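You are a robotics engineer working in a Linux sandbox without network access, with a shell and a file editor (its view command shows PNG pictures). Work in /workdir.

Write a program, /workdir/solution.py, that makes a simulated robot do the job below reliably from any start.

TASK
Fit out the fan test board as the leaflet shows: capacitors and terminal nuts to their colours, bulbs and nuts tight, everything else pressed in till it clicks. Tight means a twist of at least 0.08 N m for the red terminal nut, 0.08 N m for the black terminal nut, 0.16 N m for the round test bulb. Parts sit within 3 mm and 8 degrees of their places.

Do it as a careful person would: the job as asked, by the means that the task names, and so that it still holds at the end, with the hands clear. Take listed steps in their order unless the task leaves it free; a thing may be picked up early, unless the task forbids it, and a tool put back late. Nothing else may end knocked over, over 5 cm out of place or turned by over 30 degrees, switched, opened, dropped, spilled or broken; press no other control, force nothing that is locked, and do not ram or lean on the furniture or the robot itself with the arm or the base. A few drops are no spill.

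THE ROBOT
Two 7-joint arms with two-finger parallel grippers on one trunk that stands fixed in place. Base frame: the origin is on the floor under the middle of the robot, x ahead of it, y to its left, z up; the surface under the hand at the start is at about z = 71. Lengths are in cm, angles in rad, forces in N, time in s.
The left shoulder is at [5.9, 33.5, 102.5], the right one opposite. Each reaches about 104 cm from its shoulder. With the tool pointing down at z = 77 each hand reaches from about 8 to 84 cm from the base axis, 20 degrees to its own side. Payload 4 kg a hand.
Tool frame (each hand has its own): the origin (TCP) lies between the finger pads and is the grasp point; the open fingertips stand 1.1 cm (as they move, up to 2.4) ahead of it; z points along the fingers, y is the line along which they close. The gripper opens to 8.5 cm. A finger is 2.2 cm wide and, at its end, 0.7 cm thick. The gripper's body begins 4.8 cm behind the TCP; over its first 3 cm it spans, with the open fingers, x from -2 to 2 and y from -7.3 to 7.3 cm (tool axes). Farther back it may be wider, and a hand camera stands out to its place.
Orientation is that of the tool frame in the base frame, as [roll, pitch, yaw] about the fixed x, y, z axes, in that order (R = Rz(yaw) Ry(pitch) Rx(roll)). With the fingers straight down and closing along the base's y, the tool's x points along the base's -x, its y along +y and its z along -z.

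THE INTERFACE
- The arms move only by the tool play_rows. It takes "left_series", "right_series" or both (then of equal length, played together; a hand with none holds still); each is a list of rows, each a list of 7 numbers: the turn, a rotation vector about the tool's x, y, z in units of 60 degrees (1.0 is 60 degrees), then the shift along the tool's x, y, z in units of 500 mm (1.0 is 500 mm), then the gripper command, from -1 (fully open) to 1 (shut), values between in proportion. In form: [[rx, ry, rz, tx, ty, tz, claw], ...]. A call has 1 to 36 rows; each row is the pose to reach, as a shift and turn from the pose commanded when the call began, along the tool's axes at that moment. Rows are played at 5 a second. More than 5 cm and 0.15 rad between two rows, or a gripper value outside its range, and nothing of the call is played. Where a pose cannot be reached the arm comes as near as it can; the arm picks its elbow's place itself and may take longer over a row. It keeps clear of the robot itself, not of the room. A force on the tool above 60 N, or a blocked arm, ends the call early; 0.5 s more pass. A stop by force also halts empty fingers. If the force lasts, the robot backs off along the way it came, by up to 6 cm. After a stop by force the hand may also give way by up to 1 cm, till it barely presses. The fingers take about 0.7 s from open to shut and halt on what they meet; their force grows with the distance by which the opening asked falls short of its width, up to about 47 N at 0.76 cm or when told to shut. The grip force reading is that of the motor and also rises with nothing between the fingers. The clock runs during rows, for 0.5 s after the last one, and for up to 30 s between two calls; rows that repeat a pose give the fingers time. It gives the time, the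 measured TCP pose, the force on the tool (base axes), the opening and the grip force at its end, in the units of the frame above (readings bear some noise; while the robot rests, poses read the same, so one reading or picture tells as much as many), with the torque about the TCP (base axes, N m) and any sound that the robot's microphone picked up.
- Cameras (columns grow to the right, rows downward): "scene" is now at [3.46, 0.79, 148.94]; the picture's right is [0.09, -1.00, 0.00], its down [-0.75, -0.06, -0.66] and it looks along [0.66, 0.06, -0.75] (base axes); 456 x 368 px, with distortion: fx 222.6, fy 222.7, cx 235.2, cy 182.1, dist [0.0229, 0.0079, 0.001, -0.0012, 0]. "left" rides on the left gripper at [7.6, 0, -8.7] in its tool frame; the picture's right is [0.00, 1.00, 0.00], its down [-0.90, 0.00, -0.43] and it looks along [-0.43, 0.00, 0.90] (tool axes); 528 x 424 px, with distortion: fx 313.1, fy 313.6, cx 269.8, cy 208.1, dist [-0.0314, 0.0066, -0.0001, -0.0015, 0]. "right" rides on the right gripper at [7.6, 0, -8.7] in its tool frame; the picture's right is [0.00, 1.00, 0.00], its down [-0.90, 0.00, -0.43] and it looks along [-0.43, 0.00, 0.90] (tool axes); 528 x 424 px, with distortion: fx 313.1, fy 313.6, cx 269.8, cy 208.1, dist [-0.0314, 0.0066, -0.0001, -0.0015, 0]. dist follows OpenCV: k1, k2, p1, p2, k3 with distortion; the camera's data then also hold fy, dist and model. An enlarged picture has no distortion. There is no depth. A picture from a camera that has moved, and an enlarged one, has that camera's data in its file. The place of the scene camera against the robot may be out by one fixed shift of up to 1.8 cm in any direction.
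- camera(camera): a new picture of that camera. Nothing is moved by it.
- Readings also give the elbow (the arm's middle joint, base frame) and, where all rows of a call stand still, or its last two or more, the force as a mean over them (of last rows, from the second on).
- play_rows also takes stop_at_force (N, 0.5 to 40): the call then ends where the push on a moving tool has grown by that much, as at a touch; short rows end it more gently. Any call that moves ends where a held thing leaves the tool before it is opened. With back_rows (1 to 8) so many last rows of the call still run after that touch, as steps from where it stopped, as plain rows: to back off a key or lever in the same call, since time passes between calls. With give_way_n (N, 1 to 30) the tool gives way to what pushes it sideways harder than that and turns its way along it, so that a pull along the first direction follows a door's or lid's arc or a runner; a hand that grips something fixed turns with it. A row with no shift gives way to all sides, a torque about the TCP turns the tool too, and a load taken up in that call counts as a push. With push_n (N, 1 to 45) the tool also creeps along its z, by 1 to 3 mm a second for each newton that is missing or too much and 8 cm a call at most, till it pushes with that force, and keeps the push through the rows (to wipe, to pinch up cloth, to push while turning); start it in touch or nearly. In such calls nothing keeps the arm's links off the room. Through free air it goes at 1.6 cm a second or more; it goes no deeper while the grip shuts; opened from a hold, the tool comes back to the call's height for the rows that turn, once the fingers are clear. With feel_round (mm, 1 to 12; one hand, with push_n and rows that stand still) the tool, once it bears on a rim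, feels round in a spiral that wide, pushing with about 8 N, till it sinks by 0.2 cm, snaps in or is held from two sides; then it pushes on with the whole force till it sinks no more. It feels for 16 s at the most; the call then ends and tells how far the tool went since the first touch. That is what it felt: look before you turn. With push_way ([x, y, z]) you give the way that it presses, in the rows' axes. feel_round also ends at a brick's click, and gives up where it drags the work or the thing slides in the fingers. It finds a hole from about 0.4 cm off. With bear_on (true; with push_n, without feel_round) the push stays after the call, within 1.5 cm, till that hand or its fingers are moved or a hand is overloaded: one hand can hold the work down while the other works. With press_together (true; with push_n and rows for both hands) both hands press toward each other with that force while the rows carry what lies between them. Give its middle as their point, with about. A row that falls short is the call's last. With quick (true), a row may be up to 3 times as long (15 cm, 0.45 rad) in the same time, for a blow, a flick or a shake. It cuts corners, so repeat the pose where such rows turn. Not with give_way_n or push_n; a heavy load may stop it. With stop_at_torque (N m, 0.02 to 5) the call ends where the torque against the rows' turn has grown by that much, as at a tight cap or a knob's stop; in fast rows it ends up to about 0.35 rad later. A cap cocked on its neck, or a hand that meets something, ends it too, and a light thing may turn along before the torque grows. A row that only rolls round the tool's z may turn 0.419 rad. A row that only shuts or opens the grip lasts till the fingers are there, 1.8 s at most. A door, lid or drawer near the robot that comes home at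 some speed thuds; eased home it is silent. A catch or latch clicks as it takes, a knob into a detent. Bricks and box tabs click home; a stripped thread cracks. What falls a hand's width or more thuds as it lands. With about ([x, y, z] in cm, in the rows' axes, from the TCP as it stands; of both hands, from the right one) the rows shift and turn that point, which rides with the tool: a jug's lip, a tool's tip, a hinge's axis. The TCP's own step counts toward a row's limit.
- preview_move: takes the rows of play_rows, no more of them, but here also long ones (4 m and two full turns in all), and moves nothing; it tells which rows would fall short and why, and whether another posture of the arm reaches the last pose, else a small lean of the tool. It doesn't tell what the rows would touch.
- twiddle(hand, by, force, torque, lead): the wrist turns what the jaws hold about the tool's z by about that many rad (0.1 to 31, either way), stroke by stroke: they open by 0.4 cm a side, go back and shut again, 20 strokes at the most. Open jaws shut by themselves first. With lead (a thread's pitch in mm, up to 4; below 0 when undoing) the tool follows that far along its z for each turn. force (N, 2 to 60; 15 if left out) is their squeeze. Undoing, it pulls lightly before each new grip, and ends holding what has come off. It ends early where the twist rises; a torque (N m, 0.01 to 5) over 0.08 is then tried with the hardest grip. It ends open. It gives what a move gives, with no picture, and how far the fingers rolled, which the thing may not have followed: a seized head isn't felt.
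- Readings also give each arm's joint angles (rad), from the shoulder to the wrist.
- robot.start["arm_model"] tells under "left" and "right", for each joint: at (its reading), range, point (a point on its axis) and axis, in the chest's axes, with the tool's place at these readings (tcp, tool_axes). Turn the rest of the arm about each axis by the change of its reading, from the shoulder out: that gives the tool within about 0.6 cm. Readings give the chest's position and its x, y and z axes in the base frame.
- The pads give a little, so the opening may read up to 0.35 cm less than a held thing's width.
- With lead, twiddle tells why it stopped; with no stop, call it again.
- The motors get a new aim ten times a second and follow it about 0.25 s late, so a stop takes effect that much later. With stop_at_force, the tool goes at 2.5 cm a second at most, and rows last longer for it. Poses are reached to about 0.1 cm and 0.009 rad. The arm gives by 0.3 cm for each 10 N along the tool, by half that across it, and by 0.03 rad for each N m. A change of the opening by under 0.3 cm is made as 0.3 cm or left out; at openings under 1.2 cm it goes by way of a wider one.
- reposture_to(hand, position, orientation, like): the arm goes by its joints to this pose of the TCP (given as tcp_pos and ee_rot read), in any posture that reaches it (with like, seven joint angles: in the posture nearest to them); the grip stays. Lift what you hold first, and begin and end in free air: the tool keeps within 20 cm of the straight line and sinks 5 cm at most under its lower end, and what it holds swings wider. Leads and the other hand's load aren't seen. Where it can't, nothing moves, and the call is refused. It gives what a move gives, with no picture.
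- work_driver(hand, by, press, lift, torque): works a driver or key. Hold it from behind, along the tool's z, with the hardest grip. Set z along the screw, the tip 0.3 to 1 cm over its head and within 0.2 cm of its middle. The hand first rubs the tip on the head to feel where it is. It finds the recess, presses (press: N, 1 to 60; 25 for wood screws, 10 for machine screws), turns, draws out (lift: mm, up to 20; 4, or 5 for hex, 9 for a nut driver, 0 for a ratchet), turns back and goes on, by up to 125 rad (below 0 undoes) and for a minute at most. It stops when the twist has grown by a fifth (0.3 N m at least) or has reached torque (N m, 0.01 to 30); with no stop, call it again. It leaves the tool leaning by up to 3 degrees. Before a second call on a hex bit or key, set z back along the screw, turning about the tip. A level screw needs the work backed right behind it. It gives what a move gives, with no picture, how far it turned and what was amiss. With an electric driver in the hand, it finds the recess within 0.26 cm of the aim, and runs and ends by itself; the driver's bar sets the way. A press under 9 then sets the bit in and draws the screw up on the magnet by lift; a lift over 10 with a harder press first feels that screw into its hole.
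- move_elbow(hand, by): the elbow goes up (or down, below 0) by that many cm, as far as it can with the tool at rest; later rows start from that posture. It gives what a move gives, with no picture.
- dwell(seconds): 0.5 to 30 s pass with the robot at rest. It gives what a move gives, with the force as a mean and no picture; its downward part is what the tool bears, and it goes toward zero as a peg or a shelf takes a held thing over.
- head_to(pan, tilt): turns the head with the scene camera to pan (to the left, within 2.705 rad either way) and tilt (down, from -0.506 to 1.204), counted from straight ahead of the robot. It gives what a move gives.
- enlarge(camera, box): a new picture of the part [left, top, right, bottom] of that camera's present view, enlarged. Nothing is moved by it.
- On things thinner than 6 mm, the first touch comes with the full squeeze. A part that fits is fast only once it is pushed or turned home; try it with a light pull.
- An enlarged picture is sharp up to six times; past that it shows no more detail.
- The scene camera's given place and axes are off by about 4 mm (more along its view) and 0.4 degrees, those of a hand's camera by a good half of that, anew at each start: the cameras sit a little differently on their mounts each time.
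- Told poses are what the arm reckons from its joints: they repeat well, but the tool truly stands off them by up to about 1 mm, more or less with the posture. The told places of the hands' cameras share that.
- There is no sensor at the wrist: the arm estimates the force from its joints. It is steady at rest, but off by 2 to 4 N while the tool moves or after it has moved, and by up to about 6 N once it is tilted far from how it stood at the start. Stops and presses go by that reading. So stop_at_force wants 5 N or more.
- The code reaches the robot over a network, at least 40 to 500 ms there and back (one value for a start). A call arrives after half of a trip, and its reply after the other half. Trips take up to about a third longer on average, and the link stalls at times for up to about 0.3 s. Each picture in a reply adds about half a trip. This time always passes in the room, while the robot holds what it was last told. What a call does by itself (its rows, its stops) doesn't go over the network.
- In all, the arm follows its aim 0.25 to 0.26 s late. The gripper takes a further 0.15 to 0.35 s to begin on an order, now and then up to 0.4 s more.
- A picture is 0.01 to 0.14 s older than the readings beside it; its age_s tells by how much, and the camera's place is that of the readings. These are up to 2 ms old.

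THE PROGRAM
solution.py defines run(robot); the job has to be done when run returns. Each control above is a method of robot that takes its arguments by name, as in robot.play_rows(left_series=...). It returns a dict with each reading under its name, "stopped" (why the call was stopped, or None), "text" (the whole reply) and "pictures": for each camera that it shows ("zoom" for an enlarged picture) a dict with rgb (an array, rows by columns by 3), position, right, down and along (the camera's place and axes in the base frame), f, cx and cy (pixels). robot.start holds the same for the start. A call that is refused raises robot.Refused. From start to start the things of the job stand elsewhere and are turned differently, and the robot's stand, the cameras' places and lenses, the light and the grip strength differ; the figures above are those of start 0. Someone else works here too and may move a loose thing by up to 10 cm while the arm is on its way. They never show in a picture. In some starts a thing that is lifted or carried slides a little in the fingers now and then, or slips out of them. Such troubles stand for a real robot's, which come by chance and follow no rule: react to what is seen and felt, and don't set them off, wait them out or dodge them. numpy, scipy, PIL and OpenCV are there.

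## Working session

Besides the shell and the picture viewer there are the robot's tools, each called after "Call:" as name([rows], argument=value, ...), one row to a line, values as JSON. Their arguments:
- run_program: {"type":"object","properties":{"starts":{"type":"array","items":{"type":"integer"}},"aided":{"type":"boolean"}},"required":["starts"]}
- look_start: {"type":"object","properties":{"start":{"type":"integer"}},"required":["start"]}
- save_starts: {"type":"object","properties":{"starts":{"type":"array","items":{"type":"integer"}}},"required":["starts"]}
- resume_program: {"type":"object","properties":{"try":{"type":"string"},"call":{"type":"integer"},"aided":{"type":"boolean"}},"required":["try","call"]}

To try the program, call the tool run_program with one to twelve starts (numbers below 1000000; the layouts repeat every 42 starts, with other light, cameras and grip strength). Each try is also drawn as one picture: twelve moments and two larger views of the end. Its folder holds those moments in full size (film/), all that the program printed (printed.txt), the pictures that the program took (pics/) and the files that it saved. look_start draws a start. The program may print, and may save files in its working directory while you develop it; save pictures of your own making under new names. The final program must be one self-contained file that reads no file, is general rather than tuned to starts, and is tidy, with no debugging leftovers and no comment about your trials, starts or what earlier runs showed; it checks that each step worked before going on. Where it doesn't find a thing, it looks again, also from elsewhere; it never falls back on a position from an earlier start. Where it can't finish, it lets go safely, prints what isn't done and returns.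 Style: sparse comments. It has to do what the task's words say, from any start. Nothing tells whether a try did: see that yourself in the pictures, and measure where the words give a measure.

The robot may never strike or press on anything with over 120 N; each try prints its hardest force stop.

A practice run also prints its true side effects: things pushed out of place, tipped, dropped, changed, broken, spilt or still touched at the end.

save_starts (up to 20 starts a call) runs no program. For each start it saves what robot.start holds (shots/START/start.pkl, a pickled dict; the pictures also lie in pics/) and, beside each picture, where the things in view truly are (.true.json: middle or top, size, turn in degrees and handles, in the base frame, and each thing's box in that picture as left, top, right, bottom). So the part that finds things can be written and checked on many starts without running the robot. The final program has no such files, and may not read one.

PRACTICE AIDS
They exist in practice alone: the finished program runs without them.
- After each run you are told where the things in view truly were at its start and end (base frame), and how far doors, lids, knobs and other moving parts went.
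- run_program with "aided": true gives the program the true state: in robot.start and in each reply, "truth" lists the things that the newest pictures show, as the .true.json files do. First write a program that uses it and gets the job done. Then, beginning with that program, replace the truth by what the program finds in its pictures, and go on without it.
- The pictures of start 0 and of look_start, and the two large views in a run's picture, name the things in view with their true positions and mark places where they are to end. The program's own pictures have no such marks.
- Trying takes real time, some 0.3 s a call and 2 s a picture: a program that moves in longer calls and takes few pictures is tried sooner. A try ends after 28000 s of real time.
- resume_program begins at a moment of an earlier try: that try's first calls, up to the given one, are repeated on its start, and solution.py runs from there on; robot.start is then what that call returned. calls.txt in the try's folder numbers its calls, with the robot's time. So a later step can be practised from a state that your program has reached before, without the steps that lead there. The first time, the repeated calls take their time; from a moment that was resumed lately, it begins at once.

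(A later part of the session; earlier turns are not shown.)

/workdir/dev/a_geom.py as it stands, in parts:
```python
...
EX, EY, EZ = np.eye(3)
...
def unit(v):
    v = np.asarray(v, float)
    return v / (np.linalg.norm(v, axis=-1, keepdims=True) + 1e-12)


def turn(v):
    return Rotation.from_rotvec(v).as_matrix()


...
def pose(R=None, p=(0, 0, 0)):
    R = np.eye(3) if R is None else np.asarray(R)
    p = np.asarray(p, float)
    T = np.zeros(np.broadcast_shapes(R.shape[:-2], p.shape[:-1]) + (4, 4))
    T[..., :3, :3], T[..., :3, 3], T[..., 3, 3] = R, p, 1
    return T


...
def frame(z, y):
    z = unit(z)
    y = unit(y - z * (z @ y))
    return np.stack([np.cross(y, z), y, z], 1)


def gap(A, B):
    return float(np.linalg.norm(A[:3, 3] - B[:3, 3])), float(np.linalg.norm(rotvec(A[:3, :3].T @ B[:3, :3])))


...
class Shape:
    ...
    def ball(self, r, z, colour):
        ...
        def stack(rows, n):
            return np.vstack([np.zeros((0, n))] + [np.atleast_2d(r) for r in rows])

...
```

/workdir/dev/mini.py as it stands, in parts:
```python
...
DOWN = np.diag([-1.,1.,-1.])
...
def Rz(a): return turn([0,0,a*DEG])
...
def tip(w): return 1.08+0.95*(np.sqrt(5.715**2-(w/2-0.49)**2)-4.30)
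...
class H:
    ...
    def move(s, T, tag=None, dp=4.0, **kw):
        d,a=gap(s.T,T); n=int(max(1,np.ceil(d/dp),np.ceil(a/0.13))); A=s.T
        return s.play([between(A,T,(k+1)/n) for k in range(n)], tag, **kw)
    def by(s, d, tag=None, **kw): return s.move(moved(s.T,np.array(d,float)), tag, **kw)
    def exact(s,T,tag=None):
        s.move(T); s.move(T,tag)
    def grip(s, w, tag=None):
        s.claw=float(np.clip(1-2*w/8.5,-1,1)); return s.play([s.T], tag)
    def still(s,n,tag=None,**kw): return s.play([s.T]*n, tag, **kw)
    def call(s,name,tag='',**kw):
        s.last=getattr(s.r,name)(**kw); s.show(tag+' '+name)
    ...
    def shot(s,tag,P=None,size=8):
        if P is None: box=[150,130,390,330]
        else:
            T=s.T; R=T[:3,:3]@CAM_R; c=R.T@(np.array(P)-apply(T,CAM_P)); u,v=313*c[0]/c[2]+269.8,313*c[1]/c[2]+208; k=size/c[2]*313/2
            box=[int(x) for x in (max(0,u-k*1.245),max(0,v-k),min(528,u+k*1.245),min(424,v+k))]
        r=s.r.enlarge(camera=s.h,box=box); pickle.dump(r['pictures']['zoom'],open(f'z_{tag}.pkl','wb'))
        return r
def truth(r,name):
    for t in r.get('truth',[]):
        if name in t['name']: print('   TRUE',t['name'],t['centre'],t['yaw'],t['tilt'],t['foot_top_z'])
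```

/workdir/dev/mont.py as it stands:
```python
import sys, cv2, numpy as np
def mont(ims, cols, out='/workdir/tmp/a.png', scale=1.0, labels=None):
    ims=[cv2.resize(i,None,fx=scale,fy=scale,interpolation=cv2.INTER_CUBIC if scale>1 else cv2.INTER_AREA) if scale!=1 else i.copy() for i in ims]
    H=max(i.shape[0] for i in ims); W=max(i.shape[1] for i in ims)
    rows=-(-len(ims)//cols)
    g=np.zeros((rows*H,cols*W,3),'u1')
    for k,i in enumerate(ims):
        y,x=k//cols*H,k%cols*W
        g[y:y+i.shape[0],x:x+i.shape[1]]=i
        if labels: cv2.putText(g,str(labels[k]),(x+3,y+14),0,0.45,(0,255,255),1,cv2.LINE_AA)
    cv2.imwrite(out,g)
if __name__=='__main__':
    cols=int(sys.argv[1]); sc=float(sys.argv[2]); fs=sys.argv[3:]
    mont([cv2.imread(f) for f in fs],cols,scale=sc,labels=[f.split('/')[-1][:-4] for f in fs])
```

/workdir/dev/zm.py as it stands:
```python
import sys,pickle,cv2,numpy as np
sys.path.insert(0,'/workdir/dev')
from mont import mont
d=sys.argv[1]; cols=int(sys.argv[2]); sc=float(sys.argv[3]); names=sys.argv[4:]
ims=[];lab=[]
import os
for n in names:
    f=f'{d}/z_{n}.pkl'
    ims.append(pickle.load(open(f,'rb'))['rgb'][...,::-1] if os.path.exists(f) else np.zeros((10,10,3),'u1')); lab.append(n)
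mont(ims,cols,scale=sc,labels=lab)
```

```bash
cd /workdir && grep -v "TRUE white rocker module \[\(56.9\|54.4\|69.1\)" runs/007_start0/printed.txt | head -40 | cut -c1-260; python3 dev/zm.py runs/007_start0 5 0.6 a{0,1,2,3,4} b{0,1,2,4}
```

```text
above t6.0 p[56.28, -28.47, 79.97] e[-0.02  0.03 -0.03] F[-0.8, 1.4, 0.0] M[-0.11, -0.09, 0.22] w3.6 g0.1  
down t8.2 p[56.27, -28.56, 75.95] e[-0.03 -0.06  0.06] F[0.3, 0.9, 0.8] M[-0.06, -0.05, 0.27] w3.6 g0.1  
shut t9.4 p[56.26, -28.57, 75.93] e[-0.01 -0.01 -0.02] F[0.2, 0.8, 0.9] M[-0.08, -0.04, 0.28] w2.2 g46.9  
lift t10.4 p[56.31, -28.56, 83.95] e[0.05 0.01 0.02] F[-1.1, -0.3, -1.5] M[0.2, 0.01, 0.2] w2.2 g46.6  
   TRUE white rocker module [56.3, -28.5, 81.4] -90.0 0 [79.9, 83.0]
hover t13.7 p[60.67, -14.48, 80.01] e[ 0.07 -0.08  0.02] F[0.0, 0.0, -1.2] M[0.13, 0.18, 0.21] w2.2 g47.1  
   TRUE white rocker module [60.6, -14.4, 77.4] -90.0 0 [75.9, 79.0]
step0 t14.6 p[60.68, -14.46, 79.83] e[0.01 0.02 0.02] F[-0.8, -1.1, -0.2] M[0.3, -0.03, 0.31] w2.2 g46.8  
step1 t15.4 p[60.66, -14.45, 79.67] e[-0.02  0.01  0.04] F[0.1, 0.2, -0.6] M[0.16, 0.06, 0.32] w2.2 g46.6  
step2 t16.2 p[60.6, -14.4, 79.49] e[-0.06  0.05  0.02] F[-2.2, 1.2, 1.0] M[0.02, -0.04, 0.33] w2.2 g46.7  
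step3 t17.1 p[60.61, -14.4, 79.44] e[0.01 0.   0.15] F[-1.3, 1.6, 2.7] M[0.14, 0.06, 0.31] w2.2 g46.4  
step4 t17.9 p[60.6, -14.4, 79.33] e[-0.01  0.    0.09] F[-2.5, 1.1, 5.3] M[0.14, 0.0, 0.31] w2.2 g46.8  
step5 t18.7 p[60.62, -14.39, 79.28] e[0.02 0.01 0.15] F[-3.0, 0.9, 7.1] M[0.14, 0.03, 0.3] w2.2 g46.8  
step6 t19.5 p[60.58, -14.39, 79.12] e[-0.04  0.    0.04] F[-2.5, 1.4, 7.6] M[0.15, 0.17, 0.27] w2.2 g47.2  
step7 t20.3 p[60.57, -14.39, 79.09] e[-0.01  0.    0.17] F[-3.6, 0.8, 11.1] M[0.13, 0.2, 0.25] w2.2 g46.5  
step8 t21.1 p[60.61, -14.4, 79.06] e[ 0.04 -0.01  0.17] F[-4.1, 0.5, 13.1] M[0.1, 0.22, 0.25] w2.2 g46.4  
step9 t21.9 p[60.61, -14.4, 79.01] e[0.   0.   0.15] F[-4.9, 0.1, 16.1] M[0.09, 0.26, 0.25] w2.2 g46.3  
step10 t22.8 p[60.6, -14.39, 78.97] e[-0.01  0.01  0.16] F[-5.9, -0.4, 18.5] M[0.09, 0.3, 0.28] w2.2 g46.9  
step11 t23.6 p[60.6, -14.39, 78.92] e[0.   0.   0.15] F[-6.6, -0.7, 20.8] M[0.07, 0.32, 0.29] w2.2 g46.6  
   TRUE white rocker module [60.5, -14.3, 76.3] -90.0 0 [74.8, 77.9]
push20 t26.4 p[60.61, -14.39, 78.92] e[0.01 0.   0.  ] F[-6.5, -0.5, 20.0] M[0.08, 0.28, 0.3] w2.2 g46.7  
push40 t29.0 p[60.61, -14.39, 78.43] e[ 0.    0.   -0.49] F[-12.9, -3.5, 41.2] M[0.0, 0.54, 0.24] w2.2 g46.2  {'heard': 'snap'}
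   TRUE white rocker module [60.5, -14.3, 75.9] -90.0 0 [74.4, 77.5]
open t31.6 p[60.61, -14.4, 78.43] e[ 0.   -0.01  0.  ] F[0.3, 0.5, 1.5] M[0.15, 0.26, 0.24] w3.37 g0.1  
up t32.6 p[60.67, -14.48, 81.09] e[ 0.06 -0.08 -2.34] F[-0.3, 0.5, 0.8] M[0.1, 0.03, 0.23] w3.37 g0.0  
   TRUE white rocker module [60.5, -14.3, 76.0] -90.0 0 [74.4, 77.5]
above t37.2 p[50.14, -25.99, 79.91] e[ 0.   -0.06 -0.09] F[0.3, 0.8, 0.1] M[-0.02, 0.19, 0.33] w5.56 g0.1  
down t39.5 p[50.17, -25.93, 75.72] e[ 0.03  0.   -0.01] F[-0.7, 0.5, 1.4] M[0.04, 0.2, 0.17] w5.56 g0.1  
shut t41.4 p[50.13, -25.91, 75.72] e[-0.04  0.02  0.  ] F[-0.6, 1.3, 0.5] M[-0.03, 0.02, 0.13] w4.0 g46.6  
lift t42.8 p[50.14, -25.85, 85.78] e[0.01 0.06 0.06] F[-0.6, 0.7, -0.2] M[-0.02, -0.02, 0.18] w4.0 g46.5  
   TRUE cream regulator module [50.0, -25.7, 83.7] -29.0 0 [81.8, 85.7]
hover t49.1 p[60.75, 10.19, 79.7] e[ 0.    0.09 -0.13] F[1.1, 0.6, 0.2] M[-0.09, 0.28, 0.25] w4.0 g46.3  
   TRUE cream regulator module [60.7, 10.4, 77.7] -90.0 0 [75.8, 79.6]
touch t50.9 p[60.81, 10.22, 79.57] e[0.06 0.03 1.37] F[0.1, 1.1, 1.6] M[-0.17, 0.08, 0.29] w4.0 g46.8 stopped in row 5 (right hand): the force on the tool changed by as much as was asked; the commanded pose now lies on the row's line, as far along as the tool 
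feel t57.4 p[60.57, 10.0, 78.29] e[-0.24 -0.22 -1.28] F[0.9, -0.2, 1.6] M[0.02, 0.34, 0.17] w4.0 g46.4 stopped in row 10 (right hand): it sank and bears again, or is held from two sides; the commanded pose is now the measured one {'the right tool went since th
time: 57.4
left_tcp_pos: [44.99, 34.99, 99.99]
left_ee_rot: [-3.141, 0.0, 3.142]
left_contact_force: [-0.3, 2.3, 2.7]
left_mean force: [-0.63, 1.74, 3.07]
```

View /workdir/tmp/a.png

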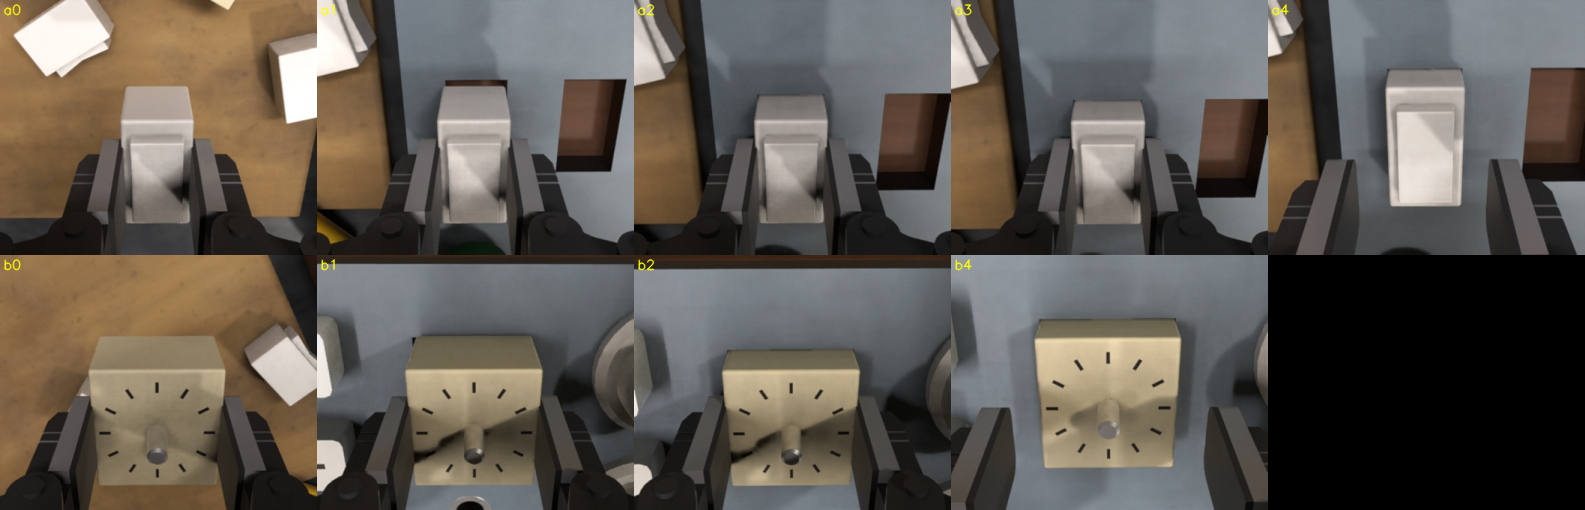

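```bash
cd /workdir && cat dev/a_geom.py dev/mini.py > solution.py; cat >> solution.py <<'EOF'
def run(robot):
    L,R=H(robot,'left'),H(robot,'right')
    B=np.array([60.5,-1.0,75.5])
    # knob (tilted 26 deg)
    Rk=Rotation.from_euler('xyz',[-24.6,7.7,16.3],degrees=True).as_matrix(); zk=Rk[:,2]
    ck=np.array([43.75,-17.85,72.35])
    Rg=frame(-zk,EX)
    R.grip(4.0); R.move(pose(Rg,ck+zk*12)); R.exact(pose(Rg,ck+zk*6),'above')
    R.move(pose(Rg,ck+zk*(-0.5+tip(2.5))),'down',dp=1,stop_at_force=8)
    R.grip(0,'shut'); R.by([0,0,10],'lift'); truth(R.shot('k0'),'knob')
    Rd=frame(-EZ,EX); S=B+[0.05,11.05,0]
    R.move(pose(Rd,[*S[:2],85])); R.exact(pose(Rd,[*S[:2],78.2+0.4+0.4+tip(2.5)]),'hover'); truth(R.shot('k1'),'knob')
    R.by([0,0,-2],'touch',dp=0.2,stop_at_force=6); truth(R.shot('k2'),'knob')
    R.still(10,'feel',push_n=25,feel_round=4); truth(R.shot('k3'),'knob')
    R.still(8,'push40',push_n=40); truth(R.shot('k4'),'knob')
    R.still(3,'still')
    R.by([0,0,1],'up1'); R.by([0,0,0.5],'up.5')
    R.grip(3.6,'open'); R.by([0,0,5],'up'); truth(R.shot('k5',S),'knob')
    R.move(pose(DOWN,[45,-25,100]))
    # fuse
    L.last=R.last
    L.grip(3.4); L.move(pose(DOWN,[54.7,21.5,85])); L.exact(pose(DOWN,[54.7,21.5,80]),'above')
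    L.move(pose(DOWN,[54.7,21.5,73.1+0.3+tip(2)]),'down',dp=1,stop_at_force=8)
    L.grip(0,'shut'); L.by([0,0,8],'lift'); truth(L.shot('f0'),'fuse')
    S=B+[-7.2,4.6,1.4]
    L.move(pose(DOWN,[*S[:2],83])); L.exact(pose(DOWN,[*S[:2],S[2]+1.1+0.4+0.3+tip(2)]),'hover'); truth(L.shot('f1'),'fuse')
    L.by([0,0,-2],'touch',dp=0.2,stop_at_force=6)
    L.still(10,'feel',push_n=40,feel_round=4); truth(L.shot('f3'),'fuse')
    L.grip(3.0,'open'); L.by([0,0,5],'up'); truth(L.shot('f5',S),'fuse')
    # nut
    Rn=Rz(90)@DOWN@Rz(180)
    Rn=Rz(-70)@DOWN if False else DOWN
    L.grip(3.8); L.move(pose(Rn,[42.5,27.5,85])); L.exact(pose(Rn,[42.5,27.5,79]),'above')
    L.move(pose(Rn,[42.5,27.5,71.8+0.4+tip(2.4)]),'down',dp=1,stop_at_force=8)
    L.grip(0,'shut'); L.by([0,0,10],'lift'); truth(L.shot('n0'),'nut')
    S=B+[-7.2,-9,0]
    L.move(pose(Rn,[*S[:2],84])); L.exact(pose(Rn,[*S[:2],S[2]+1.9+0.4+0.4+tip(2.4)]),'hover'); truth(L.shot('n1'),'red term')
    L.by([0,0,-2],'touch',dp=0.2,stop_at_force=6); truth(L.shot('n2'),'red term')
    L.call('twiddle',hand='left',by=1.5,lead=1.0,torque=0.12); print(L.last['text'][-400:]); truth(L.shot('n3'),'red term')
    L.call('twiddle',hand='left',by=31,lead=1.0,torque=0.12); truth(L.shot('n4'),'red term')
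    L.call('twiddle',hand='left',by=31,lead=1.0,torque=0.12); truth(L.shot('n5'),'red term')
EOF
```

```text
(no output)
```

Call:
resume_program(try="runs/007_start0", call=49, aided=true)

```text
start 0: the program ran to its end; ended at 182 s after 63 calls; force stops 0; side effects: none; picture: runs/008_start0/film.png
truly, at the start (base frame, cm): fan test board middle [60.5, -1.0, 74.7], turned -90.0 degrees; white rocker module middle [56.9, -20.5, 72.9], turned 101.0 degrees; white rocker module middle [56.2, -28.4, 73.3], turned -90.0 degrees; white rocker module middle [54.4, -33.0, 72.9], turned 37.0 degrees; white rocker module middle [69.1, -45.0, 72.6], turned -49.0 degrees; cream regulator module middle [50.0, -25.8, 73.7], turned -30.0 degrees; black regulator knob middle [43.7, -17.8, 72.3], turned -19.0 degrees; red neon lens middle [41.9, -38.0, 72.6], turned -53.0 degrees; white test capacitor middle [76.2, -34.0, 72.2], turned -2.0 degrees; yellow test capacitor middle [69.1, -23.0, 72.6], turned -26.0 degrees; blue test capacitor middle [74.8, -25.1, 72.2], turned -158.0 degrees; green test capacitor middle [78.7, -32.9, 72.2], turned 176.0 degrees; porcelain fuse carrier middle [44.9, 14.5, 72.0], turned -101.0 degrees; porcelain fuse carrier middle [54.7, 29.5, 73.7], turned -90.0 degrees; porcelain fuse carrier middle [54.7, 21.5, 73.7], turned -90.0 degrees; black shorting link middle [49.9, 38.7, 72.5], turned 153.0 degrees
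truly, at the end (base frame, cm): fan test board middle [60.4, -1.0, 74.7], turned -90.0 degrees; white rocker module middle [56.9, -20.5, 72.9], turned 99.0 degrees; white rocker module middle [60.5, -14.3, 76.0], turned -90.0 degrees; white rocker module middle [54.4, -33.0, 72.9], turned 31.0 degrees; white rocker module middle [69.1, -45.0, 72.6], turned -49.0 degrees; cream regulator module middle [60.3, 10.2, 76.3], turned -89.0 degrees; black regulator knob middle [60.3, 10.2, 78.0], turned -17.0 degrees; red neon lens middle [41.9, -38.0, 72.7], turned -53.0 degrees; white test capacitor middle [76.2, -34.0, 72.2], turned -2.0 degrees; yellow test capacitor middle [69.1, -23.0, 72.6], turned -26.0 degrees; blue test capacitor middle [74.8, -25.1, 72.2], turned -158.0 degrees; green test capacitor middle [78.7, -32.9, 72.2], turned 176.0 degrees; porcelain fuse carrier middle [44.9, 14.5, 72.0], turned -101.0 degrees; porcelain fuse carrier middle [54.7, 29.5, 73.7], turned -90.0 degrees; porcelain fuse carrier middle [53.1, 3.6, 78.1], turned -90.0 degrees; black shorting link middle [49.9, 38.7, 72.5], turned 142.0 degrees
0.07] e[-0.31 -0.02 -0.19] F[10.5, 0.1, 6.0] M[-0.05, -0.36, -0.31] w2.03 g46.4  {'the left tool went since the first touch': [-0.31, -0.02, -0.13]}
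   TRUE porcelain fuse carrier [44.9, 14.5, 72.0] -101.0 90 [71.0, 73.0]
   TRUE porcelain fuse carrier [54.7, 29.5, 73.7] -90.0 0 [72.0, 75.5]
   TRUE porcelain fuse carrier [53.1, 3.6, 78.1] -89.0 1 [76.3, 79.9]
open t141.0 p[53.0, 3.56, 80.08] e[-0.01  0.01  0.01] F[-0.6, 1.0, -0.5] M[-0.11, -0.06, 0.03] w3.01 g0.1  
up t142.2 p[52.28, 3.5, 84.44] e[-0.72 -0.06 -0.64] F[-0.3, 0.0, 1.6] M[0.02, -0.04, -0.09] w3.01 g0.0  
   TRUE porcelain fuse carrier [44.9, 14.5, 72.0] -101.0 90 [71.0, 73.0]
   TRUE porcelain fuse carrier [54.7, 29.5, 73.7] -90.0 0 [72.0, 75.5]
   TRUE porcelain fuse carrier [53.1, 3.6, 78.1] -90.0 1 [76.3, 79.9]
above t147.6 p[42.58, 27.47, 79.02] e[ 0.08 -0.03  0.02] F[-1.1, -1.3, 2.1] M[0.13, -0.2, -0.05] w3.8 g0.1  
down t150.2 p[42.41, 27.52, 74.53] e[-0.09  0.02 -0.05] F[-1.6, 0.7, 1.3] M[-0.05, -0.26, -0.05] w3.8 g0.1  
shut t151.6 p[42.42, 27.51, 74.54] e[ 0.01 -0.01  0.01] F[-1.6, 0.8, 1.5] M[-0.05, -0.27, -0.04] w2.45 g46.4  
lift t153.0 p[42.38, 27.56, 84.59] e[-0.04  0.05  0.05] F[-0.4, 1.4, 0.7] M[-0.11, -0.04, -0.15] w2.45 g47.0  
hover t158.9 p[53.29, -9.99, 80.5] e[-0.01  0.01 -0.08] F[0.2, 0.9, 2.0] M[-0.25, 0.21, -0.06] w2.45 g46.6  
touch t160.7 p[53.32, -10.01, 80.31] e[ 0.03 -0.02  1.81] F[0.0, 0.6, 2.8] M[-0.17, 0.15, -0.12] w2.45 g47.2 stopped in row 5 (left hand): the force on the tool changed by as much as was asked; the commanded pose now lies on the row's line, as far along as the tool got 
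 twiddle t177.7 p[53.42, -10.03, 80.0] e F[-0.6, 0.9, 3.1] M[-0.04, 0.03, -0.07] w0.0 g37.3 the grip shut on nothing {'fingers rolled': 0.698, 'strokes': 1}
7, 0.98, 0.85]
right_moment: [0.04, 0.22, 0.18]
right_gripper_width: 3.6
right_grasp_force: 0.0
right_joint angles: [-0.618, 0.559, -1.271, 1.686, 0.55, 1.312, 2.388]
right_elbow: [23.21, -46.4, 138.51]
chest position: [0.0, 0.03, 102.49]
chest axes: [[1.0, 0.0, 0.0], [0.0, 1.0, 0.0], [0.0, 0.0, 1.0]]
head pan, tilt: [0.087, 0.848]
fingers rolled: 0.698
strokes: 1
stopped: the grip shut on nothing
 twiddle t179.9 p[53.42, -10.03, 80.0] e F[-0.6, 1.0, 3.1] M[-0.05, 0.03, -0.07] w0.0 g37.9 the jaws are shut, and hold nothing {'fingers rolled': 0.0, 'strokes': 0}
 twiddle t182.3 p[53.42, -10.03, 80.0] e F[-0.5, 1.0, 3.1] M[-0.06, 0.04, -0.07] w0.0 g38.1 the jaws are shut, and hold nothing {'fingers rolled': 0.0, 'strokes': 0}
```

```bash
cd /workdir && grep -v "TRUE porcelain fuse carrier \[\(44.9\|54.7, 29\)" runs/008_start0/printed.txt | head -32 | cut -c1-330; python3 dev/zm.py runs/008_start0 5 0.6 k{0,1,2,3,5} f{0,1,3,5} n{0,1,2,3}
```

```text
above t70.2 p[43.75, -15.22, 77.8] e[-0.    0.03  0.04] F[0.4, 1.3, 1.0] M[0.05, -0.05, 0.11] w3.96 g0.0  
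down t72.5 p[43.81, -17.12, 74.02] e[ 0.06 -0.08 -0.02] F[0.2, 0.5, 1.0] M[0.25, 0.1, 0.3] w3.96 g0.0  
shut t73.9 p[43.82, -17.09, 74.05] e[0.01 0.03 0.03] F[0.4, 0.4, 1.4] M[0.26, 0.1, 0.3] w2.56 g46.6  
lift t75.3 p[43.79, -17.06, 84.06] e[-0.03  0.03  0.01] F[0.6, 1.1, 0.5] M[-0.01, 0.18, 0.16] w2.56 g46.4  
   TRUE black regulator knob [43.7, -17.8, 82.4] -18.0 26 [80.8, 83.9]
hover t79.5 p[60.59, 10.04, 81.53] e[ 0.04 -0.01  0.15] F[-0.9, 1.0, 0.3] M[-0.07, -0.02, 0.19] w2.56 g46.8  
   TRUE black regulator knob [60.5, 10.1, 79.7] -20.0 0 [78.7, 80.6]
touch t82.6 p[60.57, 10.1, 80.01] e[-0.02  0.06  0.48] F[0.4, 0.7, 0.5] M[0.15, 0.26, 0.33] w2.56 g47.1 stopped in row 10 (right hand): the force on the tool changed by as much as was asked; the commanded pose now lies on the row's line, as far along as the tool got 
   TRUE black regulator knob [60.5, 10.2, 78.1] -20.0 0 [77.2, 79.0]
feel t91.1 p[60.55, 10.07, 79.85] e[-0.02 -0.03 -0.16] F[-0.7, 0.5, -0.1] M[-0.03, 0.0, 0.32] w2.56 g46.8 stopped in row 10 (right hand): it sank and bears again, or is held from two sides; the commanded pose is now the measured one {'the right tool went since the first touch': [-0.06, -0.05, -0.13], 'heard': 'snap'}
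   TRUE black regulator knob [60.5, 10.2, 78.0] -19.0 1 [77.1, 78.9]
push40 t93.5 p[60.55, 10.23, 79.41] e[ 0.    0.16 -0.44] F[-13.4, -9.6, 38.3] M[-0.36, 0.87, 0.25] w2.56 g46.7  
   TRUE black regulator knob [60.5, 10.2, 78.0] -17.0 0 [77.1, 78.9]
still t94.9 p[60.55, 10.23, 79.41] e[0. 0. 0.] F[-13.3, -9.5, 38.3] M[-0.36, 0.86, 0.25] w2.56 g47.3  
up1 t95.7 p[60.55, 10.23, 79.41] e[ 0.  0. -1.] F[-9.3, -6.0, 26.5] M[-0.24, 0.72, 0.25] w2.56 g46.4  
up.5 t96.5 p[60.55, 10.23, 79.41] e[ 0.   0.  -0.5] F[-6.9, -4.0, 20.0] M[-0.17, 0.68, 0.24] w2.56 g47.1  
open t98.6 p[60.54, 10.22, 79.42] e[-0.01 -0.01  0.01] F[0.2, 0.5, -0.1] M[0.0, 0.21, 0.26] w3.6 g0.0  
up t99.6 p[60.6, 10.2, 82.97] e[ 0.06 -0.02 -1.45] F[-0.5, 0.2, -1.4] M[0.12, 0.15, 0.23] w3.6 g0.0  
   TRUE black regulator knob [60.5, 10.2, 78.0] -17.0 0 [77.1, 78.9]
above t109.6 p[54.65, 21.56, 80.0] e[-0.05  0.06  0.  ] F[-0.1, 1.3, 2.6] M[-0.11, -0.04, -0.05] w3.4 g0.0  
down t111.9 p[54.74, 21.5, 75.79] e[ 0.04  0.   -0.01] F[0.0, 1.2, 2.6] M[-0.23, -0.04, 0.01] w3.4 g0.1  
shut t113.3 p[54.74, 21.5, 75.8] e[0.   0.   0.01] F[0.0, 1.3, 2.7] M[-0.24, -0.06, 0.0] w2.0 g46.8  
lift t115.1 p[54.72, 21.45, 83.68] e[-0.02 -0.05 -0.12] F[-0.4, 1.8, 2.0] M[-0.29, 0.03, -0.07] w2.0 g46.6  
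   TRUE porcelain fuse carrier [54.7, 21.5, 81.6] -90.0 0 [79.9, 83.4]
hover t120.0 p[53.29, 3.49, 81.02] e[-0.01 -0.11 -0.08] F[-0.2, 1.8, 1.8] M[-0.24, -0.06, -0.08] w2.0 g46.7  
   TRUE porcelain fuse carrier [53.3, 3.5, 79.0] -90.0 0 [77.2, 80.7]
touch t122.0 p[53.32, 3.57, 80.26] e[0.03 0.08 1.24] F[0.3, 0.3, -0.3] M[-0.05, -0.08, 0.04] w2.0 g46.7 stopped in row 6 (left hand): the force on the tool changed by as much as was asked; the commanded pose now lies on the row's line, as far along as the tool got 
feel t139.2 p[53.01, 3.55, 80.07] e[-0.31 -0.02 -0.19] F[10.5, 0.1, 6.0] M[-0.05, -0.36, -0.31] w2.03 g46.4  {'the left tool went since the first touch': [-0.31, -0.02, -0.13]}
   TRUE porcelain fuse carrier [53.1, 3.6, 78.1] -89.0 1 [76.3, 79.9]
open t141.0 p[53.0, 3.56, 80.08] e[-0.01  0.01  0.01] F[-0.6, 1.0, -0.5] M[-0.11, -0.06, 0.03] w3.01 g0.1  
up t142.2 p[52.28, 3.5, 84.44] e[-0.72 -0.06 -0.64] F[-0.3, 0.0, 1.6] M[0.02, -0.04, -0.09] w3.01 g0.0  
   TRUE porcelain fuse carrier [53.1, 3.6, 78.1] -90.0 1 [76.3, 79.9]
```

View /workdir/tmp/a.png

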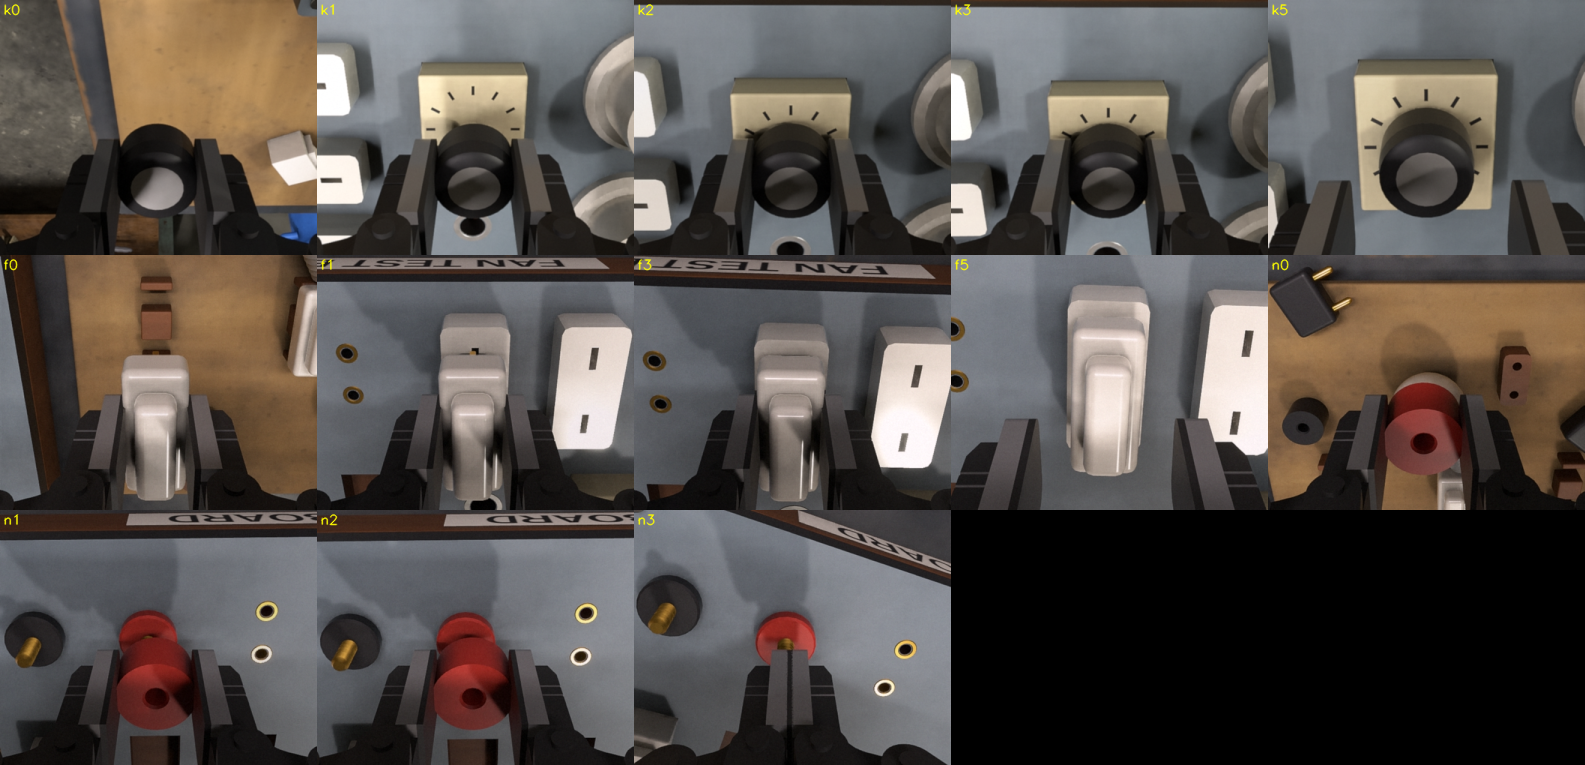

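```bash
cd /workdir
cat > dev/d_arm.py <<'EOF'


# ---------------------------------------------------------------- arms

class Slipped(Exception):
    """The held part has left the fingers."""


class Setback(Exception):
    """A step did not work; the part is to be tried afresh."""


def about(axis, a):
    return turn(np.multiply.outer(np.asarray(a, float), axis))


def zyz(R):
    return (np.arctan2(R[..., 1, 2], R[..., 0, 2]), np.arccos(R[..., 2, 2].clip(-1, 1)),
            np.arctan2(R[..., 2, 1], -R[..., 2, 0]))


class Linkage:
    """Closed-form kinematics of one arm, taken as ball, hinge and ball."""

    SWIVELS = np.radians([0, 12, 24, 36, 48, 60, 72])

    def __init__(self, model, chest):
        points, axes = np.array(model["point"]), np.array(model["axis"])
        self.shoulder = np.array([*points[0, :2], points[1, 2]]) + chest
        self.side = np.sign(self.shoulder[1])
        self.upper, self.fore = np.linalg.norm(points[3] - points[1]), np.linalg.norm(points[5] - points[3])
        self.hand = np.linalg.norm(model["tcp"] - points[5])
        self.limits = np.array(model["range"])[:, 1]
        R, self.signs = np.eye(3), []
        for k, (axis, q) in enumerate(zip(axes, model["at"])):
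            self.signs.append(np.sign((R.T @ axis)[1 if k % 2 else 2]))
            R = turn(unit(axis) * q) @ R
        self.signs = np.array(self.signs)
        self.mount = R.T @ np.array(model["tool_axes"]).T

    def forward(self, q):
        """The tool's pose, the elbow and the wrist."""
        R, frames = np.eye(3), []
        for k in range(7):
            R = R @ about(EY if k % 2 else EZ, q[..., k] * self.signs[k])
            frames.append(R)
        elbow = self.shoulder + frames[2][..., 2] * self.upper
        wrist = elbow + frames[4][..., 2] * self.fore
        return pose(R @ self.mount, wrist + R[..., 2] * self.hand), elbow, wrist

    def solve(self, T):
        """For each tool pose, the easiest joint angles and their strain; 1 or more is out of reach."""
        T = np.asarray(T).reshape(-1, 1, 4, 4)
        line = T[..., :3, 3] - T[..., :3, 2] * self.hand - self.shoulder
        length = np.linalg.norm(line, axis=-1, keepdims=True)
        span, line = length.clip(20, self.upper + self.fore - 0.01), line / length
        up = unit(EZ - line * line[..., 2:])
        out = np.cos(self.SWIVELS)[:, None] * up + np.sin(self.SWIVELS)[:, None] * self.side * np.cross(up, line)
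        cos = (self.upper ** 2 + span ** 2 - self.fore ** 2) / (2 * self.upper * span)
        u = line * cos + out * np.sqrt(1 - cos ** 2)
        f, n = unit(line * span - u * self.upper), np.cross(out, line)
        U, F = (np.stack([np.cross(n, a), n, a], -1) for a in (u, f))
        q = np.stack([*zyz(U), np.arccos((u * f).sum(-1).clip(-1, 1)),
                      *zyz(np.swapaxes(F, -1, -2) @ T[..., :3, :3] @ self.mount.T)], -1) * self.signs
        room = self.limits - np.abs(q)
        strain = np.max([(length[..., 0] - self.upper - self.fore + 5.5) / 4 + 0 * room[..., 0],
                         (0.45 - room[..., 5]) / 0.35, (0.6 - np.abs(q[..., 5])) / 0.35, (0.4 - room[..., 3]) / 0.3,
                         (0.65 - room[..., 6]) / 0.45, (0.65 - room[..., 4]) / 0.4, (0.5 - room[..., 1]) / 0.4,
                         (0.35 - np.abs(q[..., 1])) / 0.25], 0).clip(0)
        best = (strain + 0.5 * (self.SWIVELS - 0.5) ** 2).argmin(1)
        rows = np.arange(len(q))
        return q[rows, best], strain[rows, best]
EOF
python3 - <<'EOF'
import sys,pickle
exec(open('/workdir/dev/a_geom.py').read()+open('/workdir/dev/d_arm.py').read())
for s in (0,1,5):
  d=pickle.load(open(f'/workdir/shots/{s}/start.pkl','rb'))
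  for h in ('left','right'):
    K=Linkage(d['arm_model'][h],np.array(d['chest position']))
    T=pose(Rotation.from_euler('xyz',d[h+'_ee_rot']).as_matrix(),d[h+'_tcp_pos'])
    Tf,e,w=K.forward(np.array(d[h+'_joint angles']))
    q,st=K.solve(T)
    print(h,K.signs,K.upper.round(2),K.fore.round(2),K.hand.round(2),np.round(gap(T,Tf),3),(e-d[h+'_elbow']).round(1),q.round(2),d[h+'_joint angles'],st, np.round(gap(K.forward(q[0])[0],T),4))
import json
P={}
for s in range(20):
    th={}
    for c in ['scene','left','right']:
        for t in json.load(open(f'/workdir/shots/{s}/pics/000_{c}.true.json'))['things']: th[(t['name'],tuple(t['centre']))]=t
    th=list(th.values()); b=np.array(th[0]['centre'])
    for t in th[1:]: P.setdefault(t['name'],[]).append([*(np.array(t['centre'])-b)[:2],t['centre'][2],t['tilt'],t['foot_top_z'][1]])
for k,v in P.items():
    v=np.array(v); print(k,len(v),v.min(0).round(1),v.max(0).round(1), sorted(set(v[:,3].astype(int).tolist())))
EOF
```

```text
left [-1.  1.  1.  1.  1.  1.  1.] 42.08 31.45 30.95 [0.895 0.002] [ 0.5 -0.7 -0.2] [[-0.38  0.55 -1.13  1.37  0.49  1.52  2.43]] [-0.197, 0.457, -0.75, 1.351, 0.307, 1.452, 2.604] [0.06783017] [0.0017 0.    ]
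right [ 1.  1. -1.  1. -1.  1. -1.] 42.08 31.44 30.96 [1.552 0.004] [ 1.   0.6 -0.4] [[-0.68  0.64 -1.45  1.57  0.64  1.5   2.34]] [-0.637, 0.653, -1.391, 1.545, 0.644, 1.484, 2.365] [0.] [0.0014 0.    ]
left [-1.  1.  1.  1.  1.  1.  1.] 42.08 31.44 30.95 [1.43  0.002] [ 0.9 -0.4 -0.4] [[-0.73  0.85 -1.48  1.48  0.84  1.56  2.43]] [-0.653, 0.716, -1.189, 1.45, 0.663, 1.415, 2.594] [0.05828775] [0.0055 0.    ]
right [ 1.  1. -1.  1. -1.  1. -1.] 42.08 31.44 30.95 [0.701 0.004] [ 0.1  0.6 -0.2] [[-0.11  0.67 -0.97  1.34  0.55  1.41  2.3 ]] [0.08, 0.579, -0.564, 1.323, 0.305, 1.325, 2.494] [0.] [0.0046 0.    ]
left [-1.  1.  1.  1.  1.  1.  1.] 42.09 31.45 30.95 [1.422 0.002] [ 1.  -0.4 -0.2] [[-0.82  0.59 -1.55  1.53  0.59  1.59  2.43]] [-0.707, 0.426, -1.185, 1.508, 0.396, 1.471, 2.656] [0.05406571] [0.0027 0.    ]
right [ 1.  1. -1.  1. -1.  1. -1.] 42.08 31.44 30.95 [0.54  0.001] [ 0.1  0.6 -0.1] [[ 0.16  0.65 -0.64  1.18  0.37  1.42  2.39]] [0.264, 0.625, -0.426, 1.171, 0.248, 1.393, 2.48] [0.] [0.0032 0.    ]
white rocker module 80 [-20.3 -45.   72.1   0.   73.2] [  8.6  -9.3  73.3 111.   74.9] [0, 82, 83, 87, 90, 111]
cream regulator module 20 [-18.9 -32.1  72.9   0.   74.8] [-10.  -13.3  73.7  16.   76.2] [0, 10, 14, 15, 16]
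black regulator knob 20 [-19.  -38.6  71.9   0.   72.8] [ 1.6 -9.3 72.7 26.  73.9] [0, 26]
red neon lens 20 [-19.  -38.5  72.6  90.   73.5] [  1.6 -19.6  72.6  90.   73.6] [90]
white test capacitor 20 [  1.9 -37.3  72.2  78.   73.4] [ 17.7 -19.3  73.   90.   74.7] [78, 90]
yellow test capacitor 20 [  1.9 -39.5  72.2   0.   73.4] [ 19.6 -21.2  74.1  90.   76.4] [0, 77, 90]
blue test capacitor 19 [  2.8 -39.8  72.2   0.   73.4] [ 16.9 -19.1  74.1 103.   76.4] [0, 78, 90, 103]
green test capacitor 19 [  2.7 -40.1  72.2  90.   73.4] [ 18.2 -18.5  73.  106.   74.8] [90, 106]
porcelain fuse carrier 60 [-18.8  12.4  72.    0.   73. ] [ -4.   40.6  73.7 105.   75.5] [0, 76, 85, 90, 99, 100, 101, 102, 103, 105]
black shorting link 22 [-19.2  11.9  71.7   0.   72.4] [-6.8 40.3 73.6 90.  75.5] [0, 4, 90]
```

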